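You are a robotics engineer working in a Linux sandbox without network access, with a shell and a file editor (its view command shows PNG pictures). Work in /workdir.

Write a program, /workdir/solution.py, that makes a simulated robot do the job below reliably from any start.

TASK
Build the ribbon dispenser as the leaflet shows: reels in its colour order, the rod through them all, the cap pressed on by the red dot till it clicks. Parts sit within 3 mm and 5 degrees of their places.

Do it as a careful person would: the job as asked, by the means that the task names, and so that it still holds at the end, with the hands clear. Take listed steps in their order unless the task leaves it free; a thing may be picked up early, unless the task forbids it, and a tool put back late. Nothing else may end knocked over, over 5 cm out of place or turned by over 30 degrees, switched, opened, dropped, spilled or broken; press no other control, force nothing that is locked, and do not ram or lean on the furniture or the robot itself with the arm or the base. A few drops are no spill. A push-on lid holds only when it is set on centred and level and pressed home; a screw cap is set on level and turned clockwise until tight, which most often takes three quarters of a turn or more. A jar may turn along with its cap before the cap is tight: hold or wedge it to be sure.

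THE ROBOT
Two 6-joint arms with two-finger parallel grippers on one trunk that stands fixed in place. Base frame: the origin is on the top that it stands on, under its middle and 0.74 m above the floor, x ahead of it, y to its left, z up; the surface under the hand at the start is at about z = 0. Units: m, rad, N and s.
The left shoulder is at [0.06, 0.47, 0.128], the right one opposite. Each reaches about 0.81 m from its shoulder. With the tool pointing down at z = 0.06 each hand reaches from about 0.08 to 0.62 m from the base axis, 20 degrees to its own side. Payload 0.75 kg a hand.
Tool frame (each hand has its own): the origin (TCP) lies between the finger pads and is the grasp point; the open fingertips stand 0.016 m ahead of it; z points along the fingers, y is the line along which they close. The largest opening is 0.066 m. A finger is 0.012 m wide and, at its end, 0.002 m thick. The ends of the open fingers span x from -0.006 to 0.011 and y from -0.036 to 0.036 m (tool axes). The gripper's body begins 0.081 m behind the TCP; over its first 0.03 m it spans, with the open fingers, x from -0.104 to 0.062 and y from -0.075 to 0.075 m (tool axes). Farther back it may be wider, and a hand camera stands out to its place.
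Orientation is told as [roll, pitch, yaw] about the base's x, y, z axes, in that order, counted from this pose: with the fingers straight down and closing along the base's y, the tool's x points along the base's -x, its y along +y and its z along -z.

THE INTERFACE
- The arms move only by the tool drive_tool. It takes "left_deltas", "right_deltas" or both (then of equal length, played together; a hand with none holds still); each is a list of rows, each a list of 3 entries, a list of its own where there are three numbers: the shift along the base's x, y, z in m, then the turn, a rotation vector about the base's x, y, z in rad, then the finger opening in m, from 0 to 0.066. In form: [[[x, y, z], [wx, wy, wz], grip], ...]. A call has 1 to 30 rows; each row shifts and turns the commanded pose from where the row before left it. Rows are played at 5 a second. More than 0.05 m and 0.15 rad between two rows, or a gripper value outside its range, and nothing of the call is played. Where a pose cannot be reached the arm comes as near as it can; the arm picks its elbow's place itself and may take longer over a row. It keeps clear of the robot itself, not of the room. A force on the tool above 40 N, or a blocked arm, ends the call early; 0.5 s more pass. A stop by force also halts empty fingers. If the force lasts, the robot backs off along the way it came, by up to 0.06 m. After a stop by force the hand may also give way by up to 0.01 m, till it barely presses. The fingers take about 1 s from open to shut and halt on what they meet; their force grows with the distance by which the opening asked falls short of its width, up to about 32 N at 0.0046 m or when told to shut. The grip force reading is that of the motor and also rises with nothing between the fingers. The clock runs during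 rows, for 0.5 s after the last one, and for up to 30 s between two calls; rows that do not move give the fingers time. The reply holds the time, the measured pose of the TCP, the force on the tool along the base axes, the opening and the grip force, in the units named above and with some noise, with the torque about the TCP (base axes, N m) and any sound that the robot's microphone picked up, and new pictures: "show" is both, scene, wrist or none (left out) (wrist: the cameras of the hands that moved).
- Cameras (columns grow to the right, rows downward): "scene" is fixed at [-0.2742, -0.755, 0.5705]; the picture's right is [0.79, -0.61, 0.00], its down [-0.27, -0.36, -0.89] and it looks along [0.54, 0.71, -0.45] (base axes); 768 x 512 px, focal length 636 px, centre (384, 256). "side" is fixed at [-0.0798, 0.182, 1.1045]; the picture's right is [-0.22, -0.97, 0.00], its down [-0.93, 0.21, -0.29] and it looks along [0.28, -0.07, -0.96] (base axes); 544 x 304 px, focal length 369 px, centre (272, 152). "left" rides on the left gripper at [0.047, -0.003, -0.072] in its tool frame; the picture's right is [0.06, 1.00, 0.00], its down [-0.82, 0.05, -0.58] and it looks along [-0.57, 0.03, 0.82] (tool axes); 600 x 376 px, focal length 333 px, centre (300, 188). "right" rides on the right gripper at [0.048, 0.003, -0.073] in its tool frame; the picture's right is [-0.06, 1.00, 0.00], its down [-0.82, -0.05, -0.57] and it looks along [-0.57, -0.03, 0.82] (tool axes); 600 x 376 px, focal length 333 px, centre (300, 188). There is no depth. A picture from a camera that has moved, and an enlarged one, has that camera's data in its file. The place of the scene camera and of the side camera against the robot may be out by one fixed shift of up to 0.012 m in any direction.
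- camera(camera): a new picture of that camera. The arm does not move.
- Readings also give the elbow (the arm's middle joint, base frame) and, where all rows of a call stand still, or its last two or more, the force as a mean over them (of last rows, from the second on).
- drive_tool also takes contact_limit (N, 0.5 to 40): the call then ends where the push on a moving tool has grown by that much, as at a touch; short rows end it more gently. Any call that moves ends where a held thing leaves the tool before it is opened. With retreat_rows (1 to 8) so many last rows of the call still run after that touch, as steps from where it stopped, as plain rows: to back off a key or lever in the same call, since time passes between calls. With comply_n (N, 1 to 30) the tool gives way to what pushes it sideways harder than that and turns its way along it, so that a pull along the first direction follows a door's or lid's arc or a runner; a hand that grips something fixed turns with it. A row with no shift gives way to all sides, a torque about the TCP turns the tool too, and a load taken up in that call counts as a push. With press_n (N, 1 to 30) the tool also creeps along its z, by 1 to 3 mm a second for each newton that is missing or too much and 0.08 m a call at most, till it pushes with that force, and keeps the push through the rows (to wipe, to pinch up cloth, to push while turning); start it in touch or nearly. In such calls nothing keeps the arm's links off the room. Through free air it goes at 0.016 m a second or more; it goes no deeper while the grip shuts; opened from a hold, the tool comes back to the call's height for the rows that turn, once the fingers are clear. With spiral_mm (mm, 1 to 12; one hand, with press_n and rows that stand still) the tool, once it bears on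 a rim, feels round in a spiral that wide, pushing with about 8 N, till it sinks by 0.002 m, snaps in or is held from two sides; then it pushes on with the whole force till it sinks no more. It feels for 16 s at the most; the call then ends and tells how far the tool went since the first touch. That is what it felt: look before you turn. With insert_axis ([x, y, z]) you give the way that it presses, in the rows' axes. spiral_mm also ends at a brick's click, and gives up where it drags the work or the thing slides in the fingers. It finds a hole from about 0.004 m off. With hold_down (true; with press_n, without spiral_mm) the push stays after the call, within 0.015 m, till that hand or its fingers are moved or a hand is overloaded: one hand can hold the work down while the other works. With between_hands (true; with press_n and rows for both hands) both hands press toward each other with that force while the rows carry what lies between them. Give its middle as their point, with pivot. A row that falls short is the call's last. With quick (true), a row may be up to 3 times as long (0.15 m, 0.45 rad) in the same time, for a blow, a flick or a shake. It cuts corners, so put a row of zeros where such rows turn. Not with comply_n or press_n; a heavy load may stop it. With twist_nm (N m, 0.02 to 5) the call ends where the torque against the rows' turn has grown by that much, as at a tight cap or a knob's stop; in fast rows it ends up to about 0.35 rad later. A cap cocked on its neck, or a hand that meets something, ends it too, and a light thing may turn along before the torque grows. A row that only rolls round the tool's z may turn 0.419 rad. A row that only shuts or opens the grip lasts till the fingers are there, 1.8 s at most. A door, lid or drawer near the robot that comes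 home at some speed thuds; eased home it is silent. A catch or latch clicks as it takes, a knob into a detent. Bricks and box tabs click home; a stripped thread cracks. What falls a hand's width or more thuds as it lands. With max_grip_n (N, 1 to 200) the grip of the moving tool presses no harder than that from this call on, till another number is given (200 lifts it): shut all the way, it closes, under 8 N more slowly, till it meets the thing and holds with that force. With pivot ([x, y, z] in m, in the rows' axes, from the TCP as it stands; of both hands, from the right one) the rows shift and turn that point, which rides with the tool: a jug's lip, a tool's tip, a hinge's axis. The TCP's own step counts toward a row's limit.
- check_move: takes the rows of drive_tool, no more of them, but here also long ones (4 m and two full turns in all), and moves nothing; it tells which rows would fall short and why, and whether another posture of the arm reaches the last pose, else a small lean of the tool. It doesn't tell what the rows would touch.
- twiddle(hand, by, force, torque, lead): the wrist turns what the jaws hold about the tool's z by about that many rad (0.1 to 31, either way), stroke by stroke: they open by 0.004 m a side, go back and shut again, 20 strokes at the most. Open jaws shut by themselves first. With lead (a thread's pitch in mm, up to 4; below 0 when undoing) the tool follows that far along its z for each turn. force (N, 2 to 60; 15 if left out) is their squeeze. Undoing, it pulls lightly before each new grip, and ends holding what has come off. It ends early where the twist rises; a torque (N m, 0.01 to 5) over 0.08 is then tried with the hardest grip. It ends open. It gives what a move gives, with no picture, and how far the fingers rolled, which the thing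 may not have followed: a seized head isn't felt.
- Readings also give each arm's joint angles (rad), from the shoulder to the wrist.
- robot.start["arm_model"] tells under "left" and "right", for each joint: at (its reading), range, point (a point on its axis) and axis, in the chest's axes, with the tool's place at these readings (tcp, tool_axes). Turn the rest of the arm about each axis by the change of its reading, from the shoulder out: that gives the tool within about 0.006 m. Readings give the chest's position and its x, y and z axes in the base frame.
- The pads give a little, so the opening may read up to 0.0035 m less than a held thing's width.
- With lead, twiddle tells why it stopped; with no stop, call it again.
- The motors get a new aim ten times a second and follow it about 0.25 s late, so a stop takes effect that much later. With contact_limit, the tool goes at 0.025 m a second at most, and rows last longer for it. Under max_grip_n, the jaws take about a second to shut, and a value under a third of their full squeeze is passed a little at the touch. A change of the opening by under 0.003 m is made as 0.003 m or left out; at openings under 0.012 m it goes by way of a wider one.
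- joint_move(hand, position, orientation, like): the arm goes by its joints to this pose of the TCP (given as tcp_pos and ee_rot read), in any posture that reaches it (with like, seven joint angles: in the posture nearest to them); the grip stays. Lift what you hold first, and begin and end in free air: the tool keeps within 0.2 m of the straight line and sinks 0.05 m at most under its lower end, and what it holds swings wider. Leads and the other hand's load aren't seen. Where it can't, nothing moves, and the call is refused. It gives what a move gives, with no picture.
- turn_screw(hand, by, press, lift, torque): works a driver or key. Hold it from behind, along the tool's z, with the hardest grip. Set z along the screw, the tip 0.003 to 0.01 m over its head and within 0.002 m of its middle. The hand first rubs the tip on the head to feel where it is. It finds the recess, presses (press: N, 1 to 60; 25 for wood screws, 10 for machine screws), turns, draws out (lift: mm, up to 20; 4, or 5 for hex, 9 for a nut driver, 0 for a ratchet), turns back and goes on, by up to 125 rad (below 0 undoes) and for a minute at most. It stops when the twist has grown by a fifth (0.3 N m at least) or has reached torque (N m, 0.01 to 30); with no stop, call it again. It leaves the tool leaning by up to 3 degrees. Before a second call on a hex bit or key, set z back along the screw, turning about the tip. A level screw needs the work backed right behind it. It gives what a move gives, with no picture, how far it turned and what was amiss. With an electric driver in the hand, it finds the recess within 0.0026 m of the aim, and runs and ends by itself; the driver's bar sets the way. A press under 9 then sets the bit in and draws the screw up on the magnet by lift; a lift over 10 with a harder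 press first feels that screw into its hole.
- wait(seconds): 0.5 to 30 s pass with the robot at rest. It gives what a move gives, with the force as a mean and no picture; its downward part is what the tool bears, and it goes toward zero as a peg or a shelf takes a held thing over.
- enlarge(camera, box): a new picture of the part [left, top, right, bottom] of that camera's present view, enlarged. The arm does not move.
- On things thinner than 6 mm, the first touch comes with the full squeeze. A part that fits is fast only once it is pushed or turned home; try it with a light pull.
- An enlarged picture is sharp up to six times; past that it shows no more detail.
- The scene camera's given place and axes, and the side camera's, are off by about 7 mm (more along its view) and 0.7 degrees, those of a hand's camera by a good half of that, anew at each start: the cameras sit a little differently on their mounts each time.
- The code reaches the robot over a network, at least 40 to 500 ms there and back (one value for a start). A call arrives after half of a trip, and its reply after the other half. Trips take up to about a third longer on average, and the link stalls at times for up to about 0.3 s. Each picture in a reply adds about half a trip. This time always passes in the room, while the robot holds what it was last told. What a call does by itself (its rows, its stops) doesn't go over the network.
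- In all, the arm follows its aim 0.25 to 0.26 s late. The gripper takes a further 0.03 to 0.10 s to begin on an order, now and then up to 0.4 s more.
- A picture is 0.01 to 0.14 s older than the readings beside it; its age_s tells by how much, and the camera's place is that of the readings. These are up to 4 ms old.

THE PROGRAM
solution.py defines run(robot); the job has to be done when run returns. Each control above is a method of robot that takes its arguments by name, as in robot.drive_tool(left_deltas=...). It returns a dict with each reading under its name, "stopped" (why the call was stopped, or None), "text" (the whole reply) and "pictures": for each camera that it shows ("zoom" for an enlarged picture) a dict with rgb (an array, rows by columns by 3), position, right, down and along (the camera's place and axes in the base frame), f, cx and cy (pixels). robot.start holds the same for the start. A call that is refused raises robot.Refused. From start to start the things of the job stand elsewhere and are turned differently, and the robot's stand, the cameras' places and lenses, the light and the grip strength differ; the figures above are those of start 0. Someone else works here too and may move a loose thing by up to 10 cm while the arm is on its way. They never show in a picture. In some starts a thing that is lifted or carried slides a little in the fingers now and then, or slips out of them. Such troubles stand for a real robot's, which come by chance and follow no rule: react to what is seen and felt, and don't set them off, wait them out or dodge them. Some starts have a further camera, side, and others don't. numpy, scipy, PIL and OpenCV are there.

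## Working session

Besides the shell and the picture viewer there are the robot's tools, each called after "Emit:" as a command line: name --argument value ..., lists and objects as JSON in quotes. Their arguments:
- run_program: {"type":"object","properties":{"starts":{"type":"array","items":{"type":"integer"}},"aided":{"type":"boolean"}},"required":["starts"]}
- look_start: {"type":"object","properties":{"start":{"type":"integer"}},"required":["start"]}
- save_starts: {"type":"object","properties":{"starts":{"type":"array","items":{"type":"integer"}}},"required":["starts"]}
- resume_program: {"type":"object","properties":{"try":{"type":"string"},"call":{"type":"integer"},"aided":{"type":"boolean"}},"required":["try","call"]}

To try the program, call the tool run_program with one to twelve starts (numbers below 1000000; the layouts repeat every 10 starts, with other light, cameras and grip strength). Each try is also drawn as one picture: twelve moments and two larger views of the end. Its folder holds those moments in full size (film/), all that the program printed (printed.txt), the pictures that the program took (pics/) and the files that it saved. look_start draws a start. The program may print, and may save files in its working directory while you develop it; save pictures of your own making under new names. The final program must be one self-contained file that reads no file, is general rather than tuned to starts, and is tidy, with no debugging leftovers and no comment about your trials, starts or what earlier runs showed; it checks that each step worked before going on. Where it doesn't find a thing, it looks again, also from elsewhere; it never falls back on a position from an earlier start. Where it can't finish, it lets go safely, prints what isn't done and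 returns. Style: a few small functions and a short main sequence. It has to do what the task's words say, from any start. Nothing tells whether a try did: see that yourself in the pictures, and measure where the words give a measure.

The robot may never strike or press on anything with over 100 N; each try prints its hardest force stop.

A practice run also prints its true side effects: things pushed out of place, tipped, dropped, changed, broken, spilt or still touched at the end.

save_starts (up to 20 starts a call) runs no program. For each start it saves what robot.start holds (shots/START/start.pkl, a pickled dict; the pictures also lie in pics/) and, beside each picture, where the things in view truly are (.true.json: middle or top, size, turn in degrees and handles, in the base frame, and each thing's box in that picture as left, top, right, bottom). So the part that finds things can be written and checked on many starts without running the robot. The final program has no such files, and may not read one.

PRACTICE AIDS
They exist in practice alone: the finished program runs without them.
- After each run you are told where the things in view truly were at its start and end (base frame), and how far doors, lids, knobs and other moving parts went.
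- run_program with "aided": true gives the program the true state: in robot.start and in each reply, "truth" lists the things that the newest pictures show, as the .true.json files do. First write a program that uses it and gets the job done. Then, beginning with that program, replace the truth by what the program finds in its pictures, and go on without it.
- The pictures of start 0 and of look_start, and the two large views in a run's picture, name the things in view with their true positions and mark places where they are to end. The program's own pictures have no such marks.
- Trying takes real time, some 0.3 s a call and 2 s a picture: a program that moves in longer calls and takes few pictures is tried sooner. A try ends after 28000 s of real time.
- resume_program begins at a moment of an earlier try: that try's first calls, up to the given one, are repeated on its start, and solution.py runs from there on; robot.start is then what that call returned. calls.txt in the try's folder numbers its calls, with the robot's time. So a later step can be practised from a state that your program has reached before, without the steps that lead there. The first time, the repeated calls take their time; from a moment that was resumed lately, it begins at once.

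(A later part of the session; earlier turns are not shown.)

View /workdir/dev/m1.png

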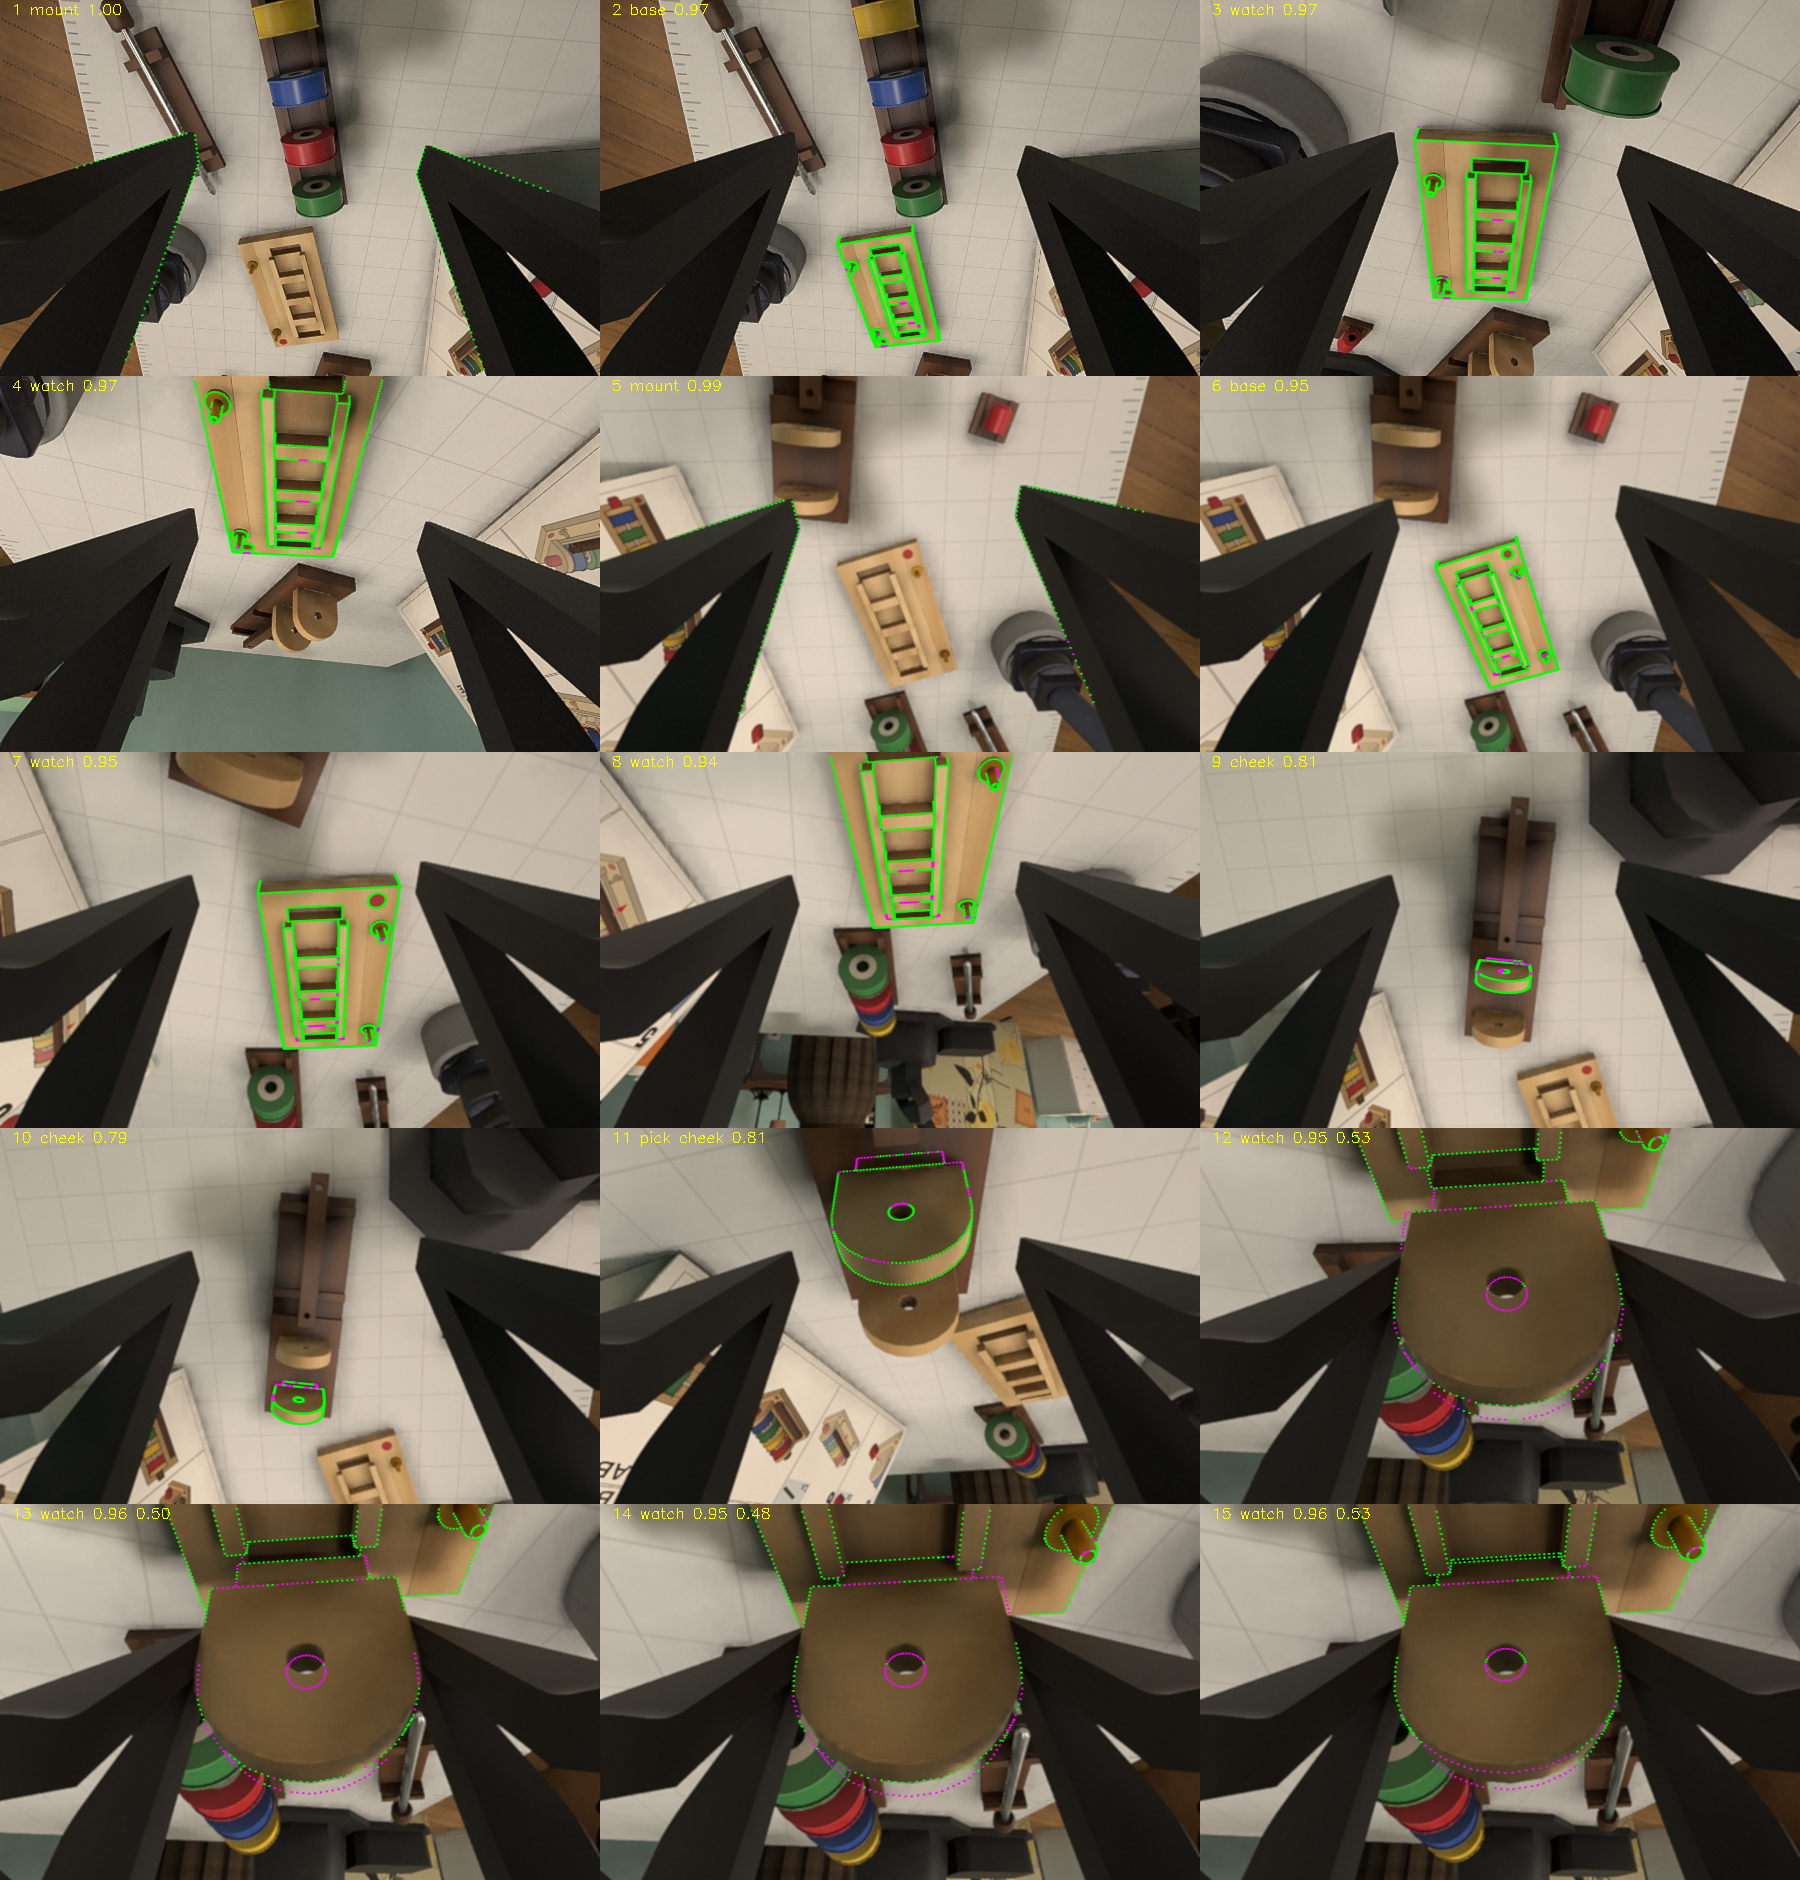

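```bash
cd /workdir; cat dev/build.sh; wc -l src/*.py dev/z_debug.py; cat src/a_geom.py src/b_shapes.py
```

```text
#!/bin/bash
cd /workdir; cat src/[a-y]_*.py > solution.py
if [ "$1" != final ]; then cat dev/z_debug.py >> solution.py; fi
python3 -c "import ast;ast.parse(open('solution.py').read())" && wc -l solution.py
  128 src/a_geom.py
  101 src/b_shapes.py
  116 src/c_fit.py
  126 src/d_arm.py
   93 src/e_see.py
   86 src/f_bench.py
  300 src/g_job.py
   38 dev/z_debug.py
  988 total
import itertools

import cv2
import numpy as np
from scipy.spatial import ConvexHull
from scipy.spatial.transform import Rotation

X, Y, Z = np.eye(3)
RADIANS = np.r_[1, 1, 1, np.radians([1, 1, 1])]


# ---------------------------------------------------------------- poses (4 x 4, millimetres)

def pose(place=(0, 0, 0), axes=np.eye(3)):
    matrix = np.eye(4)
    matrix[:3, :3], matrix[:3, 3] = axes, place
    return matrix


def shift(x=0.0, y=0.0, z=0.0):
    return pose((x, y, z))


def spin(vector):
    return cv2.Rodrigues(np.asarray(vector, float))[0]


def turn(axis, degrees):
    return pose(axes=spin(np.radians(degrees) * axis))


def inv(matrix):
    return np.linalg.inv(matrix)


def carry(matrix, points):
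    return np.asarray(points, float) @ matrix[:3, :3].T + matrix[:3, 3]


def unit(vector):
    return vector / np.maximum(np.linalg.norm(vector, axis=-1, keepdims=True), 1e-12)


def twist(matrix):
    """A pose as a shift and a rotation vector."""
    return np.r_[matrix[:3, 3], Rotation.from_matrix(matrix[:3, :3]).as_rotvec()]


def untwist(step):
    return pose(step[:3], spin(step[3:]))


def way(start, end):
    """The shift and the rotation vector, both along the robot's axes, that lead from one pose to another."""
    return np.r_[end[:3, 3] - start[:3, 3], Rotation.from_matrix(end[:3, :3] @ start[:3, :3].T).as_rotvec()]


def moved(start, step):
    return pose(start[:3, 3] + step[:3], spin(step[3:]) @ start[:3, :3])


def gap(a, b):
    """The distance and the angle in degrees between two poses."""
    step = twist(inv(a) @ b)
    return np.linalg.norm(step[:3]), np.degrees(np.linalg.norm(step[3:]))


def heading(matrix):
    return np.degrees(np.arctan2(matrix[1, 0], matrix[0, 0]))


# ---------------------------------------------------------------- shapes

class Shape:
    """Convex solids, which hide what is behind them, and points along the edges that pictures show."""

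    def __init__(self):
        self.solids, self.corners, self.dots = [], [], np.zeros((0, 14))

    def edge(self, a, b, face, other, smooth=False):
        count = max(1, round(np.linalg.norm(b - a) / 1.5))
        along = a + np.outer((np.arange(count) + 0.5) / count, b - a)
        rest = np.tile(np.r_[unit(b - a), face, other, smooth, np.linalg.norm(b - a) / count], (count, 1))
        self.dots = np.vstack([self.dots, np.hstack([along, rest])])

    def solid(self, points, edges=True, standing=False):
        hull = ConvexHull(points)
        self.solids.append(np.unique(hull.equations.round(6), axis=0))
        self.corners.append(hull.points[hull.vertices])
        for i, j in itertools.product(range(len(hull.simplices)), range(3)):
            face, other = hull.equations[[i, hull.neighbors[i, j]], :3]
            on_ground = standing and min(face[2], other[2]) < -0.99
            if edges and i < hull.neighbors[i, j] and face @ other < 0.9999 and not on_ground:
                self.edge(*hull.points[np.delete(hull.simplices[i], j)], face, other, face @ other > 0.85)
        return self

    def box(self, xs, ys, zs, standing=True, edges=True):
        return self.solid(np.array(list(itertools.product(xs, ys, zs)), float), edges, standing)

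    def lathe(self, centre, axis, profile, standing=False):
        return self.solid(np.vstack([ring(np.add(centre, at * axis), axis, r) for at, r in profile]), True, standing)

    def outline(self, points, face):
        points = np.asarray(points, float)
        for a, b in zip(points, np.roll(points, 1, axis=0)):
            self.edge(a, b, face, face)
        return self


def ring(centre, axis, radius, count=40):
    angles = np.arange(count) * 2 * np.pi / count
    return centre + radius * (np.outer(np.cos(angles), np.roll(axis, 1)) + np.outer(np.sin(angles), np.roll(axis, 2)))


def hidden(eye, points, bodies):
    """Which of the points lie in or behind one of the bodies, seen from the eye."""
    result = np.zeros(len(points), bool)
    for body in bodies:
        back = inv(body.pose)
        start, ends = carry(back, eye), carry(back, points)
        for planes in body.shape.solids:
            a = planes[:, :3] @ start + planes[:, 3] + 0.05
            b = ends @ planes[:, :3].T + planes[:, 3] + 0.05
            cross = a / np.where(np.abs(a - b) < 1e-9, 1e-9, a - b)
            enter = np.where(a > b, cross, 0).max(axis=1)
            leave = np.where(a <= b, cross, 1).min(axis=1)
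            result |= np.maximum(enter, 0) < np.minimum(leave, 1)
    return result


# ---------------------------------------------------------------- the kit (x runs along the rod, toward the red dot)

def base_shape():
    shape = Shape().box((-100, 100), (-50, 50), (0, 18)).outline(ring(np.array([89, -35, 18]), Z, 6.35), Z)
    for k in (-1, 1):
        shape.box((-73.35, 73.35), (10 + k * 17.1, 10 + k * 23.9), (18, 25.7))
        shape.outline([(k * x, 10 + y, 18) for x, y in [(73.7, -20.3), (86.3, -20.3), (86.3, 20.3), (73.7, 20.3)]], Z)
        shape.lathe((k * 65, -39, 18), Z, [(0, 7), (3, 7)], standing=True)
        shape.lathe((k * 65, -39, 18), Z, [(3, 2.95), (14.7, 2.95), (17, 1.85)], standing=True)
    for x in (-39.85, 0, 39.85):
        shape.box((x - 5.55, x + 5.55), (-6.8, 26.8), (18, 28.5))
    return shape


def cheek_shape():
    """The origin is the middle of the hole."""
    arch = [(27.9 * np.cos(a), 27.9 * np.sin(a)) for a in np.linspace(0, np.pi, 13)] + [(-27.9, -31), (27.9, -31)]
    shape = Shape().solid(np.array([(x, y, z) for y, z in arch for x in (-5.95, 5.95)]), standing=True)
    for k in (-1, 1):
        shape.outline(ring(k * 5.95 * X, X, 5), k * X)
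        for j in (-1, 1):
            shape.edge(np.array([k * 5.95, j * 20, -31]), np.array([k * 5.95, j * 27.9, -31]), k * X, k * X)
    return shape.box((-5.95, 5.95), (-20, 20), (-41, -31), standing=False)


def reel_shape():
    shape = Shape().lathe((0, 0, 0), X, [(-10.5, 26.2), (10.5, 26.2)])
    for k in (-1, 1):
        shape.lathe((0, 0, 0), X, [(k * 12, 28), (k * 10.5, 28)])
        shape.outline(ring(k * 12 * X, X, 7.55), k * X).outline(ring(k * 12 * X, X, 15), k * X)
    return shape


def rod_shape():
    """The origin is where the shaft leaves the knob."""
    shape = Shape().lathe((0, 0, 0), X, [(0, 3.95), (185, 3.95), (187, 2.2)])
    return shape.lathe((0, 0, 0), X, [(-26, 7), (-22, 11), (-3, 11), (0, 9)])


def cap_shape():
    """The origin is the mouth of the hole."""
    shape = Shape().lathe((0, 0, 0), X, [(0, 11), (22, 11), (25, 8)])
    return shape.outline(ring(0 * X, X, 4.5), -X)


def bar_shape():
    shape = Shape().box((-78, 78), (-9, 9), (-6, 6), standing=False)
    for x, k in itertools.product((-65, 65), (-1, 1)):
        shape.outline(ring(np.array([x, 0, 6 * k]), Z, 3.5), k * Z)
    return shape


def board_shape():
    shape = Shape().box((-125, -5), (-40, 40), (0, 18)).box((-5, 125), (-40, 40), (0, 7.8))
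    return shape.box((15, 24.5), (-40, 40), (7.8, 18)).box((105.5, 115), (-40, 40), (7.8, 18))


def cradle_shape():
    shape = Shape().box((-125, 125), (-32, 32), (0, 6.5))
    return shape.box((-125, 125), (-23.9, -17.3), (6.5, 15.7)).box((-125, 125), (17.3, 23.9), (6.5, 15.7))


def rod_rest_shape():
    shape = Shape().box((-80, 80), (-20, 20), (0, 6.5))
    for x, k in itertools.product((-55, 55), (-1, 1)):
        shape.box((x - 5, x + 5), (k * 4.8, k * 20), (6.5, 24))
    return shape.box((-60, -50), (-5, 5), (6, 20), edges=False).box((50, 60), (-5, 5), (6, 20), edges=False)


def cap_rest_shape():
    shape = Shape().box((-20, 20), (-20, 20), (0, 8))
    return shape.box((-20, 20), (-14, -8), (8, 12.5)).box((-20, 20), (8, 14), (8, 12.5))


def finger_shape(opening):
    """Both fingers in the tool's frame, as the hand's own camera sees them."""
    shape = Shape()
    for k in (-1, 1):
        def at(x, y, z):
            return np.array([x, k * (opening / 2 + y), z])
        for a, b in [(at(7.4, 0, 16), at(-2.4, 0, 16)), (at(-2.4, 0, 16), at(-20.7, 5.1, -34.2)),
                     (at(7.4, 1.85, 16), at(13.5, 15.2, -14.1))]:
            shape.edge(a, b, -Z, -Z)
    return shape


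def finger_cover(opening):
    """The fingers with a margin round them: no edge is looked for behind this."""
    shape = Shape()
    for k in (-1, 1):
        wedge = [(x, y, 17) for x in (-3.5, 8.5) for y in (-1, 3)] + [(x, y, -35) for x in (-22, 19) for y in (4, 26)]
        knuckle = list(itertools.product((-30, 30), (4.5, 70), (-38, -60)))
        for points in (wedge, knuckle):
            shape.solid(np.array(points) * [1, k, 1] + k * opening / 2 * Y, edges=False)
    return shape


BASE, CHEEK, REEL, ROD, CAP, BAR = base_shape(), cheek_shape(), reel_shape(), rod_shape(), cap_shape(), bar_shape()
BOARD, CRADLE, ROD_REST, CAP_REST = board_shape(), cradle_shape(), rod_rest_shape(), cap_rest_shape()
```

```bash
cd /workdir; cat src/c_fit.py src/d_arm.py
```

```text
# ---------------------------------------------------------------- fitting shapes to pictures

class Body:
    """A shape at a pose. A fit may move it by about its slack (mm and degrees, own axes), and with its carrier."""

    def __init__(self, shape, at, slack=None, carrier=None):
        self.shape, self.pose, self.guess, self.slack, self.carrier = shape, at, at, slack, carrier
        self.match, self.seen, self.doubt = 0.0, 0.0, None


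class View:
    """A picture and the pose of its camera (x to the right, y down, z ahead)."""

    def __init__(self, picture, at):
        self.pose, self.rgb = at, picture["rgb"]
        self.image = cv2.GaussianBlur(np.sqrt(self.rgb.astype(np.float32) + 4) * 16, (0, 0), 0.8)
        self.f, self.centre = picture["f"], np.array([picture["cx"], picture["cy"]]) - 0.5
        self.size = np.array(self.rgb.shape[1::-1])

    def project(self, points):
        local = carry(inv(self.pose), points)
        return self.f * local[..., :2] / np.maximum(local[..., 2:], 1e-3) + self.centre

    def inside(self, pixels, margin=0):
        return np.all((pixels >= margin) & (pixels <= self.size - 1 - margin), axis=-1)

    def sample(self, pixels, image=None):
        pixels = pixels.astype(np.float32)
        image = self.image if image is None else image
        return cv2.remap(image, pixels[..., 0], pixels[..., 1], cv2.INTER_LINEAR, borderMode=cv2.BORDER_REPLICATE)


def visible_edges(view, body, bodies):
    """The body's edge points that the view shows: their own coordinates, pixel normals and pixel lengths."""
    dots = body.shape.dots
    to_eye = unit(carry(inv(body.pose), view.pose[:3, 3]) - dots[:, :3])
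    front, other = (dots[:, 6:9] * to_eye).sum(1), (dots[:, 9:12] * to_eye).sum(1)
    dots = dots[np.where(dots[:, 12] > 0, front * other < 0, np.maximum(front, other) > 0.03)]
    dots = dots[view.inside(view.project(carry(body.pose, dots[:, :3])), 3)]
    dots = dots[~hidden(view.pose[:3, 3], carry(body.pose, dots[:, :3]), bodies)]
    pixels = view.project(carry(body.pose, dots[:, :3]))
    along = view.project(carry(body.pose, dots[:, :3] + dots[:, 3:6] * dots[:, 13:])) - pixels
    return dots[:, :3], unit(along[:, ::-1] * [1, -1]), np.linalg.norm(along, axis=1)


def edge_candidates(view, pixels, normals, reach):
    """The four strongest colour steps along each normal, as offsets in pixels and strengths."""
    steps = np.arange(-reach - 1, reach + 1.01, 0.5)
    line = pixels[:, None] + steps[None, :, None] * normals[:, None]
    side = normals[:, None, ::-1] * [1, -1]
    colours = sum(view.sample(line + k * side) for k in (-1.5, 0, 1.5)) / 3
    slope = np.linalg.norm(colours[:, 2:] - colours[:, :-2], axis=2)
    before, here, after = slope[:, :-2], slope[:, 1:-1], slope[:, 2:]
    strength = np.where((here >= before) & (here > after), here, 0)
    offset = steps[2:-2] + 0.25 * (before - after) / np.minimum(before - 2 * here + after, -1e-6)
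    best = np.argsort(-strength, axis=1)[:, :4]
    return np.take_along_axis(offset, best, 1), np.take_along_axis(strength, best, 1)


class Trace:
    """The edge points of one body in one view, with the places where the picture may show them."""

    def __init__(self, view, body, bodies, reach):
        self.view, self.body = view, body
        self.points, self.normals, length = visible_edges(view, body, bodies)
        self.share = np.minimum(length / 4, 1)
        if len(self.points):
            self.pixels = view.project(carry(body.pose, self.points))
            self.offsets, strength = edge_candidates(view, self.pixels, self.normals, reach)
            self.trust = np.clip(strength - 1.5, 0, None) ** 2 / (strength ** 2 + 25)

    def misses(self, spread):
        """How far the likeliest colour step lies from each edge point, and how much it counts."""
        moved = ((self.view.project(carry(self.body.pose, self.points)) - self.pixels) * self.normals).sum(1)
        misses = self.offsets - moved[:, None]
        weights = self.trust * np.exp(-0.5 * (misses / spread) ** 2)
        rows, best = np.arange(len(misses)), weights.argmax(1)
        return misses[rows, best], weights[rows, best]

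    def slopes(self, mover):
        """The pixels by which the edge points move along their normals as that body moves."""
        if mover not in (self.body, self.body.carrier):
            return np.zeros((len(self.points), 6))
        world = carry(self.body.pose, self.points)
        local = carry(inv(self.view.pose), world)
        pull = np.c_[self.normals, -(self.normals * local[:, :2]).sum(1) / local[:, 2]] * self.view.f / local[:, 2:]
        pull = pull @ self.view.pose[:3, :3].T @ mover.pose[:3, :3]
        return np.c_[pull, np.cross(carry(inv(mover.pose), world), pull)]


def fit(view, bodies, covers=(), reaches=(10, 5, 3)):
    """Move the bodies until their edges lie on those in the picture."""
    stiffness = np.concatenate([body.slack * RADIANS for body in bodies]) ** -2.0
    for reach in reaches:
        traces = [Trace(view, body, [*bodies, *covers], reach) for body in bodies]
        traces = [trace for trace in traces if len(trace.points)]
        for spread in reach * np.array([0.6, 0.5, 0.4, 0.3, 0.25, 0.25]):
            normal = np.diag(stiffness)
            right = -stiffness * np.concatenate([twist(inv(body.guess) @ body.pose) for body in bodies])
            for trace in traces:
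                misses, weights = trace.misses(spread)
                slopes = np.hstack([trace.slopes(body) for body in bodies])
                weighted = slopes.T * weights * trace.share / spread ** 2
                normal, right = normal + weighted @ slopes, right + weighted @ misses
            for body, step in zip(bodies, np.linalg.solve(normal, right).reshape(-1, 6)):
                motion = body.pose @ untwist(step) @ inv(body.pose)
                body.pose = motion @ body.pose
                for load in (other for other in bodies if other.carrier is body):
                    load.pose, load.guess = motion @ load.pose, motion @ load.guess
    for body, doubt in zip(bodies, np.sqrt(np.diag(np.linalg.inv(normal))).reshape(-1, 6)):
        body.doubt, body.match, body.seen = doubt, 0.0, 0.0
    for trace in traces:
        trace.body.seen = trace.share.sum()
        trace.body.match = trace.share @ np.minimum(3 * trace.misses(1.0)[1], 1) / max(trace.body.seen, 1)


# ---------------------------------------------------------------- the arms

OPEN = 66.0
JOINTS = [0, 1, 3, 4, 5, 6]
DEAD_BAND = np.array([4.5, 16, 10, 2, 4, 2]) / 1000
CAMERA_MOUNT = {"left": untwist(np.array([47.6, -3.0, -73.3, -0.490, -0.461, 1.459])),
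                "right": untwist(np.array([47.5, 2.9, -74.0, -0.469, -0.498, 1.574]))}


class Trouble(Exception):
    """A step did not work."""


class Arm:
    """One arm. Its poses are true ones: the readings with the errors of the joints and the tool taken out."""

    def __init__(self, robot, side):
        self.robot, self.side = robot, side
        model, chest = robot.start["arm_model"][side], 1000 * np.array(robot.start["chest position"])
        self.pivots, self.axes = 1000 * np.array(model["point"])[JOINTS] + chest, unit(np.array(model["axis"])[JOINTS])
        self.zero, self.limits = np.array(model["at"])[JOINTS], np.array(model["range"])[JOINTS]
        self.home = pose(1000 * np.array(model["tcp"]) + chest,
                         Rotation.from_matrix(np.transpose(model["tool_axes"])).as_matrix())
        self.errors, self.band, self.grip, self.eye = np.zeros(12), DEAD_BAND.copy(), OPEN, CAMERA_MOUNT[side]
        self.read(robot.start)
        self.aim = self.joints

    def chain(self, joints):
        """The tool's pose at these joint angles, and how it moves with each of them."""
        frame, pivots, axes = np.eye(4), [], []
        for pivot, axis, angle in zip(self.pivots, self.axes, joints - self.zero):
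            pivots.append(carry(frame, pivot))
            axes.append(frame[:3, :3] @ axis)
            frame = frame @ pose(pivot, spin(angle * axis)) @ pose(-pivot)
        tool = frame @ self.home
        return tool, np.vstack([np.cross(axes, tool[:3, 3] - pivots).T, np.transpose(axes)])

    def solve(self, goal, joints):
        for _ in range(20):
            tool, slopes = self.chain(joints)
            step = np.linalg.solve(slopes, way(tool, goal))
            joints = joints + step / max(1, np.abs(step).max() / 0.3)
            if np.abs(step).max() < 1e-4:
                return joints
        raise Trouble(f"the {self.side} arm does not reach far enough")

    def read(self, reply):
        axes = Rotation.from_euler("xyz", reply[f"{self.side}_ee_rot"]).as_matrix() @ np.diag([-1, 1, -1])
        told = pose(1000 * np.array(reply[f"{self.side}_tcp_pos"]), axes)
        self.joints = self.solve(told, np.array(reply[f"{self.side}_joint angles"])[JOINTS])
        self.opening, self.reply = 1000 * reply[f"{self.side}_opening"], reply

    @property
    def at(self):
        return self.chain(self.joints + self.errors[:6])[0] @ untwist(self.errors[6:])

    def path(self, goals, pace=25):
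        """The joint readings, row by row, along straight lines through these poses."""
        start, path = self.at, [self.joints]
        for goal in goals:
            step = way(start, goal)
            count = int(max(np.linalg.norm(step[:3]), 250 * np.linalg.norm(step[3:])) / pace) + 1
            for share in np.arange(1, count + 1) / count:
                tool = moved(start, share * step) @ inv(untwist(self.errors[6:]))
                path.append(self.solve(tool, path[-1] + self.errors[:6]) - self.errors[:6])
            start = goal
        if np.any(path[1:] < self.limits[:, 0] + 0.02) or np.any(path[1:] > self.limits[:, 1] - 0.02):
            raise Trouble(f"a joint of the {self.side} arm is at its end")

    def rows(self, aims, whole=False):
        tools, rows = [self.chain(aim)[0] for aim in (self.aim, *aims)], []
        for start, end in zip(tools, tools[1:]):
            step = way(start, end) * [0.001, 0.001, 0.001, 1, 1, 1]
            count = 1 if whole else int(max(np.linalg.norm(step[:3]) / 0.049, np.linalg.norm(step[3:]) / 0.149)) + 1
            rows += [[(step[:3] / count).tolist(), (step[3:] / count).tolist(), self.grip / 1000]] * count
        return rows

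    def send(self, aims, **options):
        """Play the aims, and tell whether all of them were played."""
        rows = self.rows(aims)
        for first in range(0, len(rows), 30):
            self.read(self.robot.drive_tool(**{f"{self.side}_deltas": rows[first:first + 30]}, **options))
            if self.reply["stopped"] or "out of reach" in self.reply["text"]:
                self.aim = self.joints
                return False
        self.aim = aims[-1]
        return True

    def reaches(self, *goals):
        try:
            rows = self.rows([self.path(goals[:count + 1])[-1] for count in range(len(goals))], whole=True)
        except Trouble:
            return False
        return "would fall short" not in self.robot.check_move(**{f"{self.side}_deltas": rows})["text"]

    def move(self, *goals, pace=25, free=True):
        """Go through the poses. Each joint's aim leads by its dead band, which is learnt from moves in free air."""
        path = self.path(goals, pace)
        steps = np.diff(path, axis=0)
        senses = np.sign(steps) * (np.abs(steps) > 0.0005)
        aims = list(path[1:] + senses * self.band)
        if not self.send([path[0] + senses[0] * self.band, *aims, aims[-1], aims[-1], path[-1]]):
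            raise Trouble(f"the {self.side} arm was stopped: {self.reply['stopped'] or 'out of reach'}")
        if free:
            miss = np.clip((path[-1] - self.joints) * np.abs(senses[-1]), -2 * DEAD_BAND, 2 * DEAD_BAND)
            band = np.clip(self.band + senses[-1] * miss / 2, 0.5 * DEAD_BAND, 1.6 * DEAD_BAND)
            self.aim, self.band = self.aim - miss + senses[-1] * (band - self.band), band

    def settle(self, *goals, within=0.4, pace=25):
        """Go through the poses and end close to the last one."""
        self.move(*goals, pace=pace)
        for _ in range(6):
            distance, angle = gap(self.at, goals[-1])
            if max(distance, 2 * angle) < within:
                break
            self.move(goals[-1])

    def fingers(self, opening, **options):
        self.grip = opening
        self.send([self.aim] * 3, **options)

    def look(self):
        return View(self.robot.camera(camera=self.side)["pictures"][self.side], self.at @ self.eye)
```

```bash
cd /workdir; cat src/e_see.py src/f_bench.py
```

```text
# ---------------------------------------------------------------- finding things by colour and outline

HUES = {"red": (-2, 10, 0.35), "dark": (19, 10.5, 0.13), "pale": (34.5, 6.5, 0.18),
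        "yellow": (48, 8, 0.35), "green": (128, 25, 0.2), "blue": (223, 15, 0.3)}
TABLE = np.mgrid[-90:430:5, -520:520:5].reshape(2, -1).T


def colour_mask(view, colour):
    """Where the picture has this colour, with the pale table top taken as white."""
    image = cv2.GaussianBlur(view.rgb.astype(np.float32), (0, 0), 1) + 1
    low, high = image.min(axis=2), image.max(axis=2)
    white = np.median(image[(low > 0.6 * high) & (low >= 0.75 * np.percentile(low, 97))], axis=0)
    hue, saturation, value = cv2.split(cv2.cvtColor(image / white, cv2.COLOR_RGB2HSV))
    middle, width, least = HUES[colour]
    return (np.abs((hue - middle + 180) % 360 - 180) < width) & (saturation > least) & (value > 0.08)


def silhouette(view, bodies):
    mask = np.zeros(view.rgb.shape[:2], np.uint8)
    for body in bodies:
        for corners in body.shape.corners:
            pixels = view.project(carry(body.pose, corners))
            if np.abs(pixels).max() < 1e5:
                cv2.fillConvexPoly(mask, cv2.convexHull(pixels.round().astype(np.int32)), 1)
    return mask > 0


def colour_evidence(view, colour, covers):
    """+1 where the picture has the colour, -1 where it has not, 0 behind the covers and on its rim."""
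    evidence = np.where(colour_mask(view, colour), 1, -1) * ~silhouette(view, covers)
    evidence[[0, -1]] = evidence[:, [0, -1]] = 0
    return evidence.astype(np.float32)


def probes(shape):
    """Points just inside a shape, and points on a wider outline round it."""
    dots = shape.dots[np.linspace(0, len(shape.dots) - 1, 90).astype(int)]
    inner = dots[:, :3] - 2.5 * unit(dots[:, 6:9] + dots[:, 9:12])
    return inner, (dots[:, :3] + 12 * unit(dots[:, :3] - inner.mean(axis=0)))[::2]


def colour_guesses(view, shape, evidence, lie, count):
    """The poses, lying so on the table, at which the shape covers the colour best."""
    inner, outer = (carry(lie, points) for points in probes(shape))
    places = np.c_[TABLE, np.zeros(len(TABLE))]
    near = cv2.dilate(evidence, np.ones((9, 9)))
    pixels = view.project(places + inner.mean(axis=0) * Z)
    places = places[view.inside(pixels) & (view.sample(pixels.reshape(104, -1, 2), near).ravel() > 0)]
    scored = []
    for yaw in range(0, 360 if len(places) else 0, 10):
        turned = turn(Z, yaw) @ shift(*-inner.mean(axis=0)[:2])
        within, around = (view.sample(view.project(places[:, None] + carry(turned, points)), evidence)
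                          for points in (inner, outer))
        scores = within.mean(axis=1) - 0.3 * around.mean(axis=1)
        scored += [(scores[i], pose(places[i]) @ turned @ lie) for i in np.argsort(-scores)[:40]]
    guesses = []
    for score, guess in sorted(scored, key=lambda entry: -entry[0]):
        if score > 0.25 and len(guesses) < count and all(np.any(np.greater(gap(guess, g), (16, 15))) for g in guesses):
            guesses.append(guess)
    return guesses


def fitted(view, shape, guess, covers, slack, reaches=(10, 5, 3), start=None):
    body = Body(shape, guess, slack)
    body.pose = body.pose if start is None else start
    fit(view, [body], covers, reaches)
    return body


def merit(body):
    return body.match * body.seen ** 0.25


def polished(view, body, covers, stride=7):
    """Fit again from poses round the one found, for as long as that makes the fit better."""
    for _ in range(3):
        centre = body.pose
        starts = [pose(k * stride * axis) @ centre for axis in (*centre[:3, :2].T, view.pose[:3, 2]) for k in (-1, 1)]
        best = max((fitted(view, body.shape, body.guess, covers, body.slack, start=at) for at in starts), key=merit)
        if merit(best) < 1.02 * merit(body):
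            break
        body = best
    return body


def search(view, shape, colour, lie, covers, tilt=2):
    """The best fit of the shape to a patch of its colour, or None."""
    evidence = colour_evidence(view, colour, covers)
    fits = [fitted(view, shape, guess, covers, (10, 10, 8, tilt, tilt, 8), (16, 10, 5, 3))
            for guess in colour_guesses(view, shape, evidence, lie, 10)]
    return max((polished(view, body, covers) for body in sorted(fits, key=merit)[-2:]), key=merit, default=None)


# ---------------------------------------------------------------- what is where

REEL_ORDER = ("red", "yellow", "green", "blue")
AXIS = shift(0, 10, 49)
ARM_DOUBT = np.r_[[0.03] * 6, 1, 1, 1, 0.01, 0.01, 0.01]
GRIP_SLACK = (2, 0.7, 2, 1.5, 3, 1.5)


def tool_pose(place, yaw=0.0, lean=0.0):
    """Fingers down, leaning away from the camera; at yaw 0 the camera looks along x."""
    return pose(place) @ turn(Z, yaw + 180) @ turn(X, 180) @ turn(Y, -lean)


class Part:
    """A part of the kit. It lies loose at a pose, is in a hand, or is on the base at a pose in the base's frame."""

    def __init__(self, name, shape, colour, height, seat, play):
        self.name, self.shape, self.colour, self.height, self.seat, self.play = name, shape, colour, height, seat, play
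        self.pose = self.on_base = self.in_hand = self.hand = None


class Bench:
    def __init__(self, robot):
        self.left, self.right = Arm(robot, "left"), Arm(robot, "right")
        self.cheeks = [Part("cheek", CHEEK, "pale", 49, AXIS @ shift(x), (0.5, 0.3, 0.5, 0.5, 1, 0.5)) for x in (-80, 80)]
        self.reels = [Part(f"{colour} reel", REEL, colour, 38, AXIS @ shift(x, 0, -1.1), (2, 0.5, 0.5, 1, 1.5, 1.5))
                      for colour, x in zip(REEL_ORDER, (-60, -20, 20, 60))]
        self.rod = Part("rod", ROD, "dark", 24, AXIS @ shift(-86), (3, 1.5, 2, 1, 1.5, 1))
        self.cap = Part("cap", CAP, "red", 20, AXIS @ shift(87), (3, 1, 1, 1, 2, 2))
        self.bar = Part("guide bar", BAR, "dark", 24, shift(0, -39, 27), (0.7, 0.7, 3, 2, 2, 0.5))
        self.parts = [*self.cheeks, *self.reels, self.rod, self.cap, self.bar]
        self.base = self.level = None
        self.doubt = np.diag(np.r_[ARM_DOUBT, ARM_DOUBT, 100, 100, 1] ** 2)

    def where(self, part):
        if part.hand:
            return part.hand.at @ part.in_hand
        return part.pose if part.on_base is None else self.base @ part.on_base

    def covers(self, arm, but=()):
        """Everything known that may hide something from this arm's camera."""
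        bodies = [Body(part.shape, self.where(part)) for part in self.parts
                  if part not in but and self.where(part) is not None]
        bodies += [Body(BASE, self.base)] if self.base is not None and BASE not in but else []
        return [Body(finger_cover(arm.opening), arm.at), *bodies]

    def learn(self, arm, seen):
        """The base lies flat and stays put: what a sight of it says against that is an error of the arm."""
        if self.level is None:
            self.level = shift(*seen.pose[:2, 3]) @ turn(Z, heading(seen.pose))
        tool, slopes = arm.at, np.zeros((6, 27))
        own = np.hstack([arm.chain(arm.joints + arm.errors[:6])[1], np.kron(np.eye(2), tool[:3, :3])])
        own[:3] += np.cross(own[3:].T, seen.pose[:3, 3] - tool[:3, 3]).T
        slopes[:, np.arange(12) + 12 * (arm is self.right)], slopes[[0, 1, 5], [24, 25, 26]] = -own, 1
        to_base = np.kron(np.eye(2), self.level[:3, :3].T)
        slopes, miss = to_base @ slopes, to_base @ way(self.level, seen.pose)
        noise = np.diag((2 * seen.doubt) ** 2 + (RADIANS * [0.4, 0.4, 0.4, 0.15, 0.15, 0.15]) ** 2)
        pushed = miss @ np.linalg.solve(slopes @ self.doubt @ slopes.T + noise, miss) > 25
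        self.doubt[24:, 24:] += np.diag([100, 100, 1] if pushed else [0.3, 0.3, 0.002]) ** 2
        gain = self.doubt @ slopes.T @ np.linalg.inv(slopes @ self.doubt @ slopes.T + noise)
        step, self.doubt = gain @ miss, self.doubt - gain @ slopes @ self.doubt
        self.left.errors, self.right.errors = self.left.errors + step[:12], self.right.errors + step[12:24]
        self.level = moved(self.level, np.r_[step[24:26], 0, 0, 0, step[26]])
        self.base = arm.at @ inv(tool) @ seen.pose

    def watch(self, arm, slack=2.0):
        """Take a picture, and fit the base, the parts on it and the part in this hand to it."""
        view = arm.look()
        base = Body(BASE, self.base, slack * np.array([1, 1, 1, 0.3, 0.3, 0.5]))
        bodies = {part: Body(part.shape, self.where(part), GRIP_SLACK) if part.hand else
                  Body(part.shape, self.where(part), part.play, base)
                  for part in self.parts if part.hand is arm or (part.on_base is not None and not part.hand)}
        covers = self.covers(arm, but=[BASE, *bodies])
        fit(view, [base, *bodies.values()], covers)
        note("watch", view, [base, *bodies.values()], covers)
        for part, body in bodies.items():
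            if body.match > 0.6 and body.seen > 20:
                if part.hand:
                    part.in_hand = inv(arm.at) @ body.pose
                else:
                    part.on_base = inv(base.pose) @ body.pose
        if base.match > 0.6:
            self.learn(arm, base)
        return base, bodies
```

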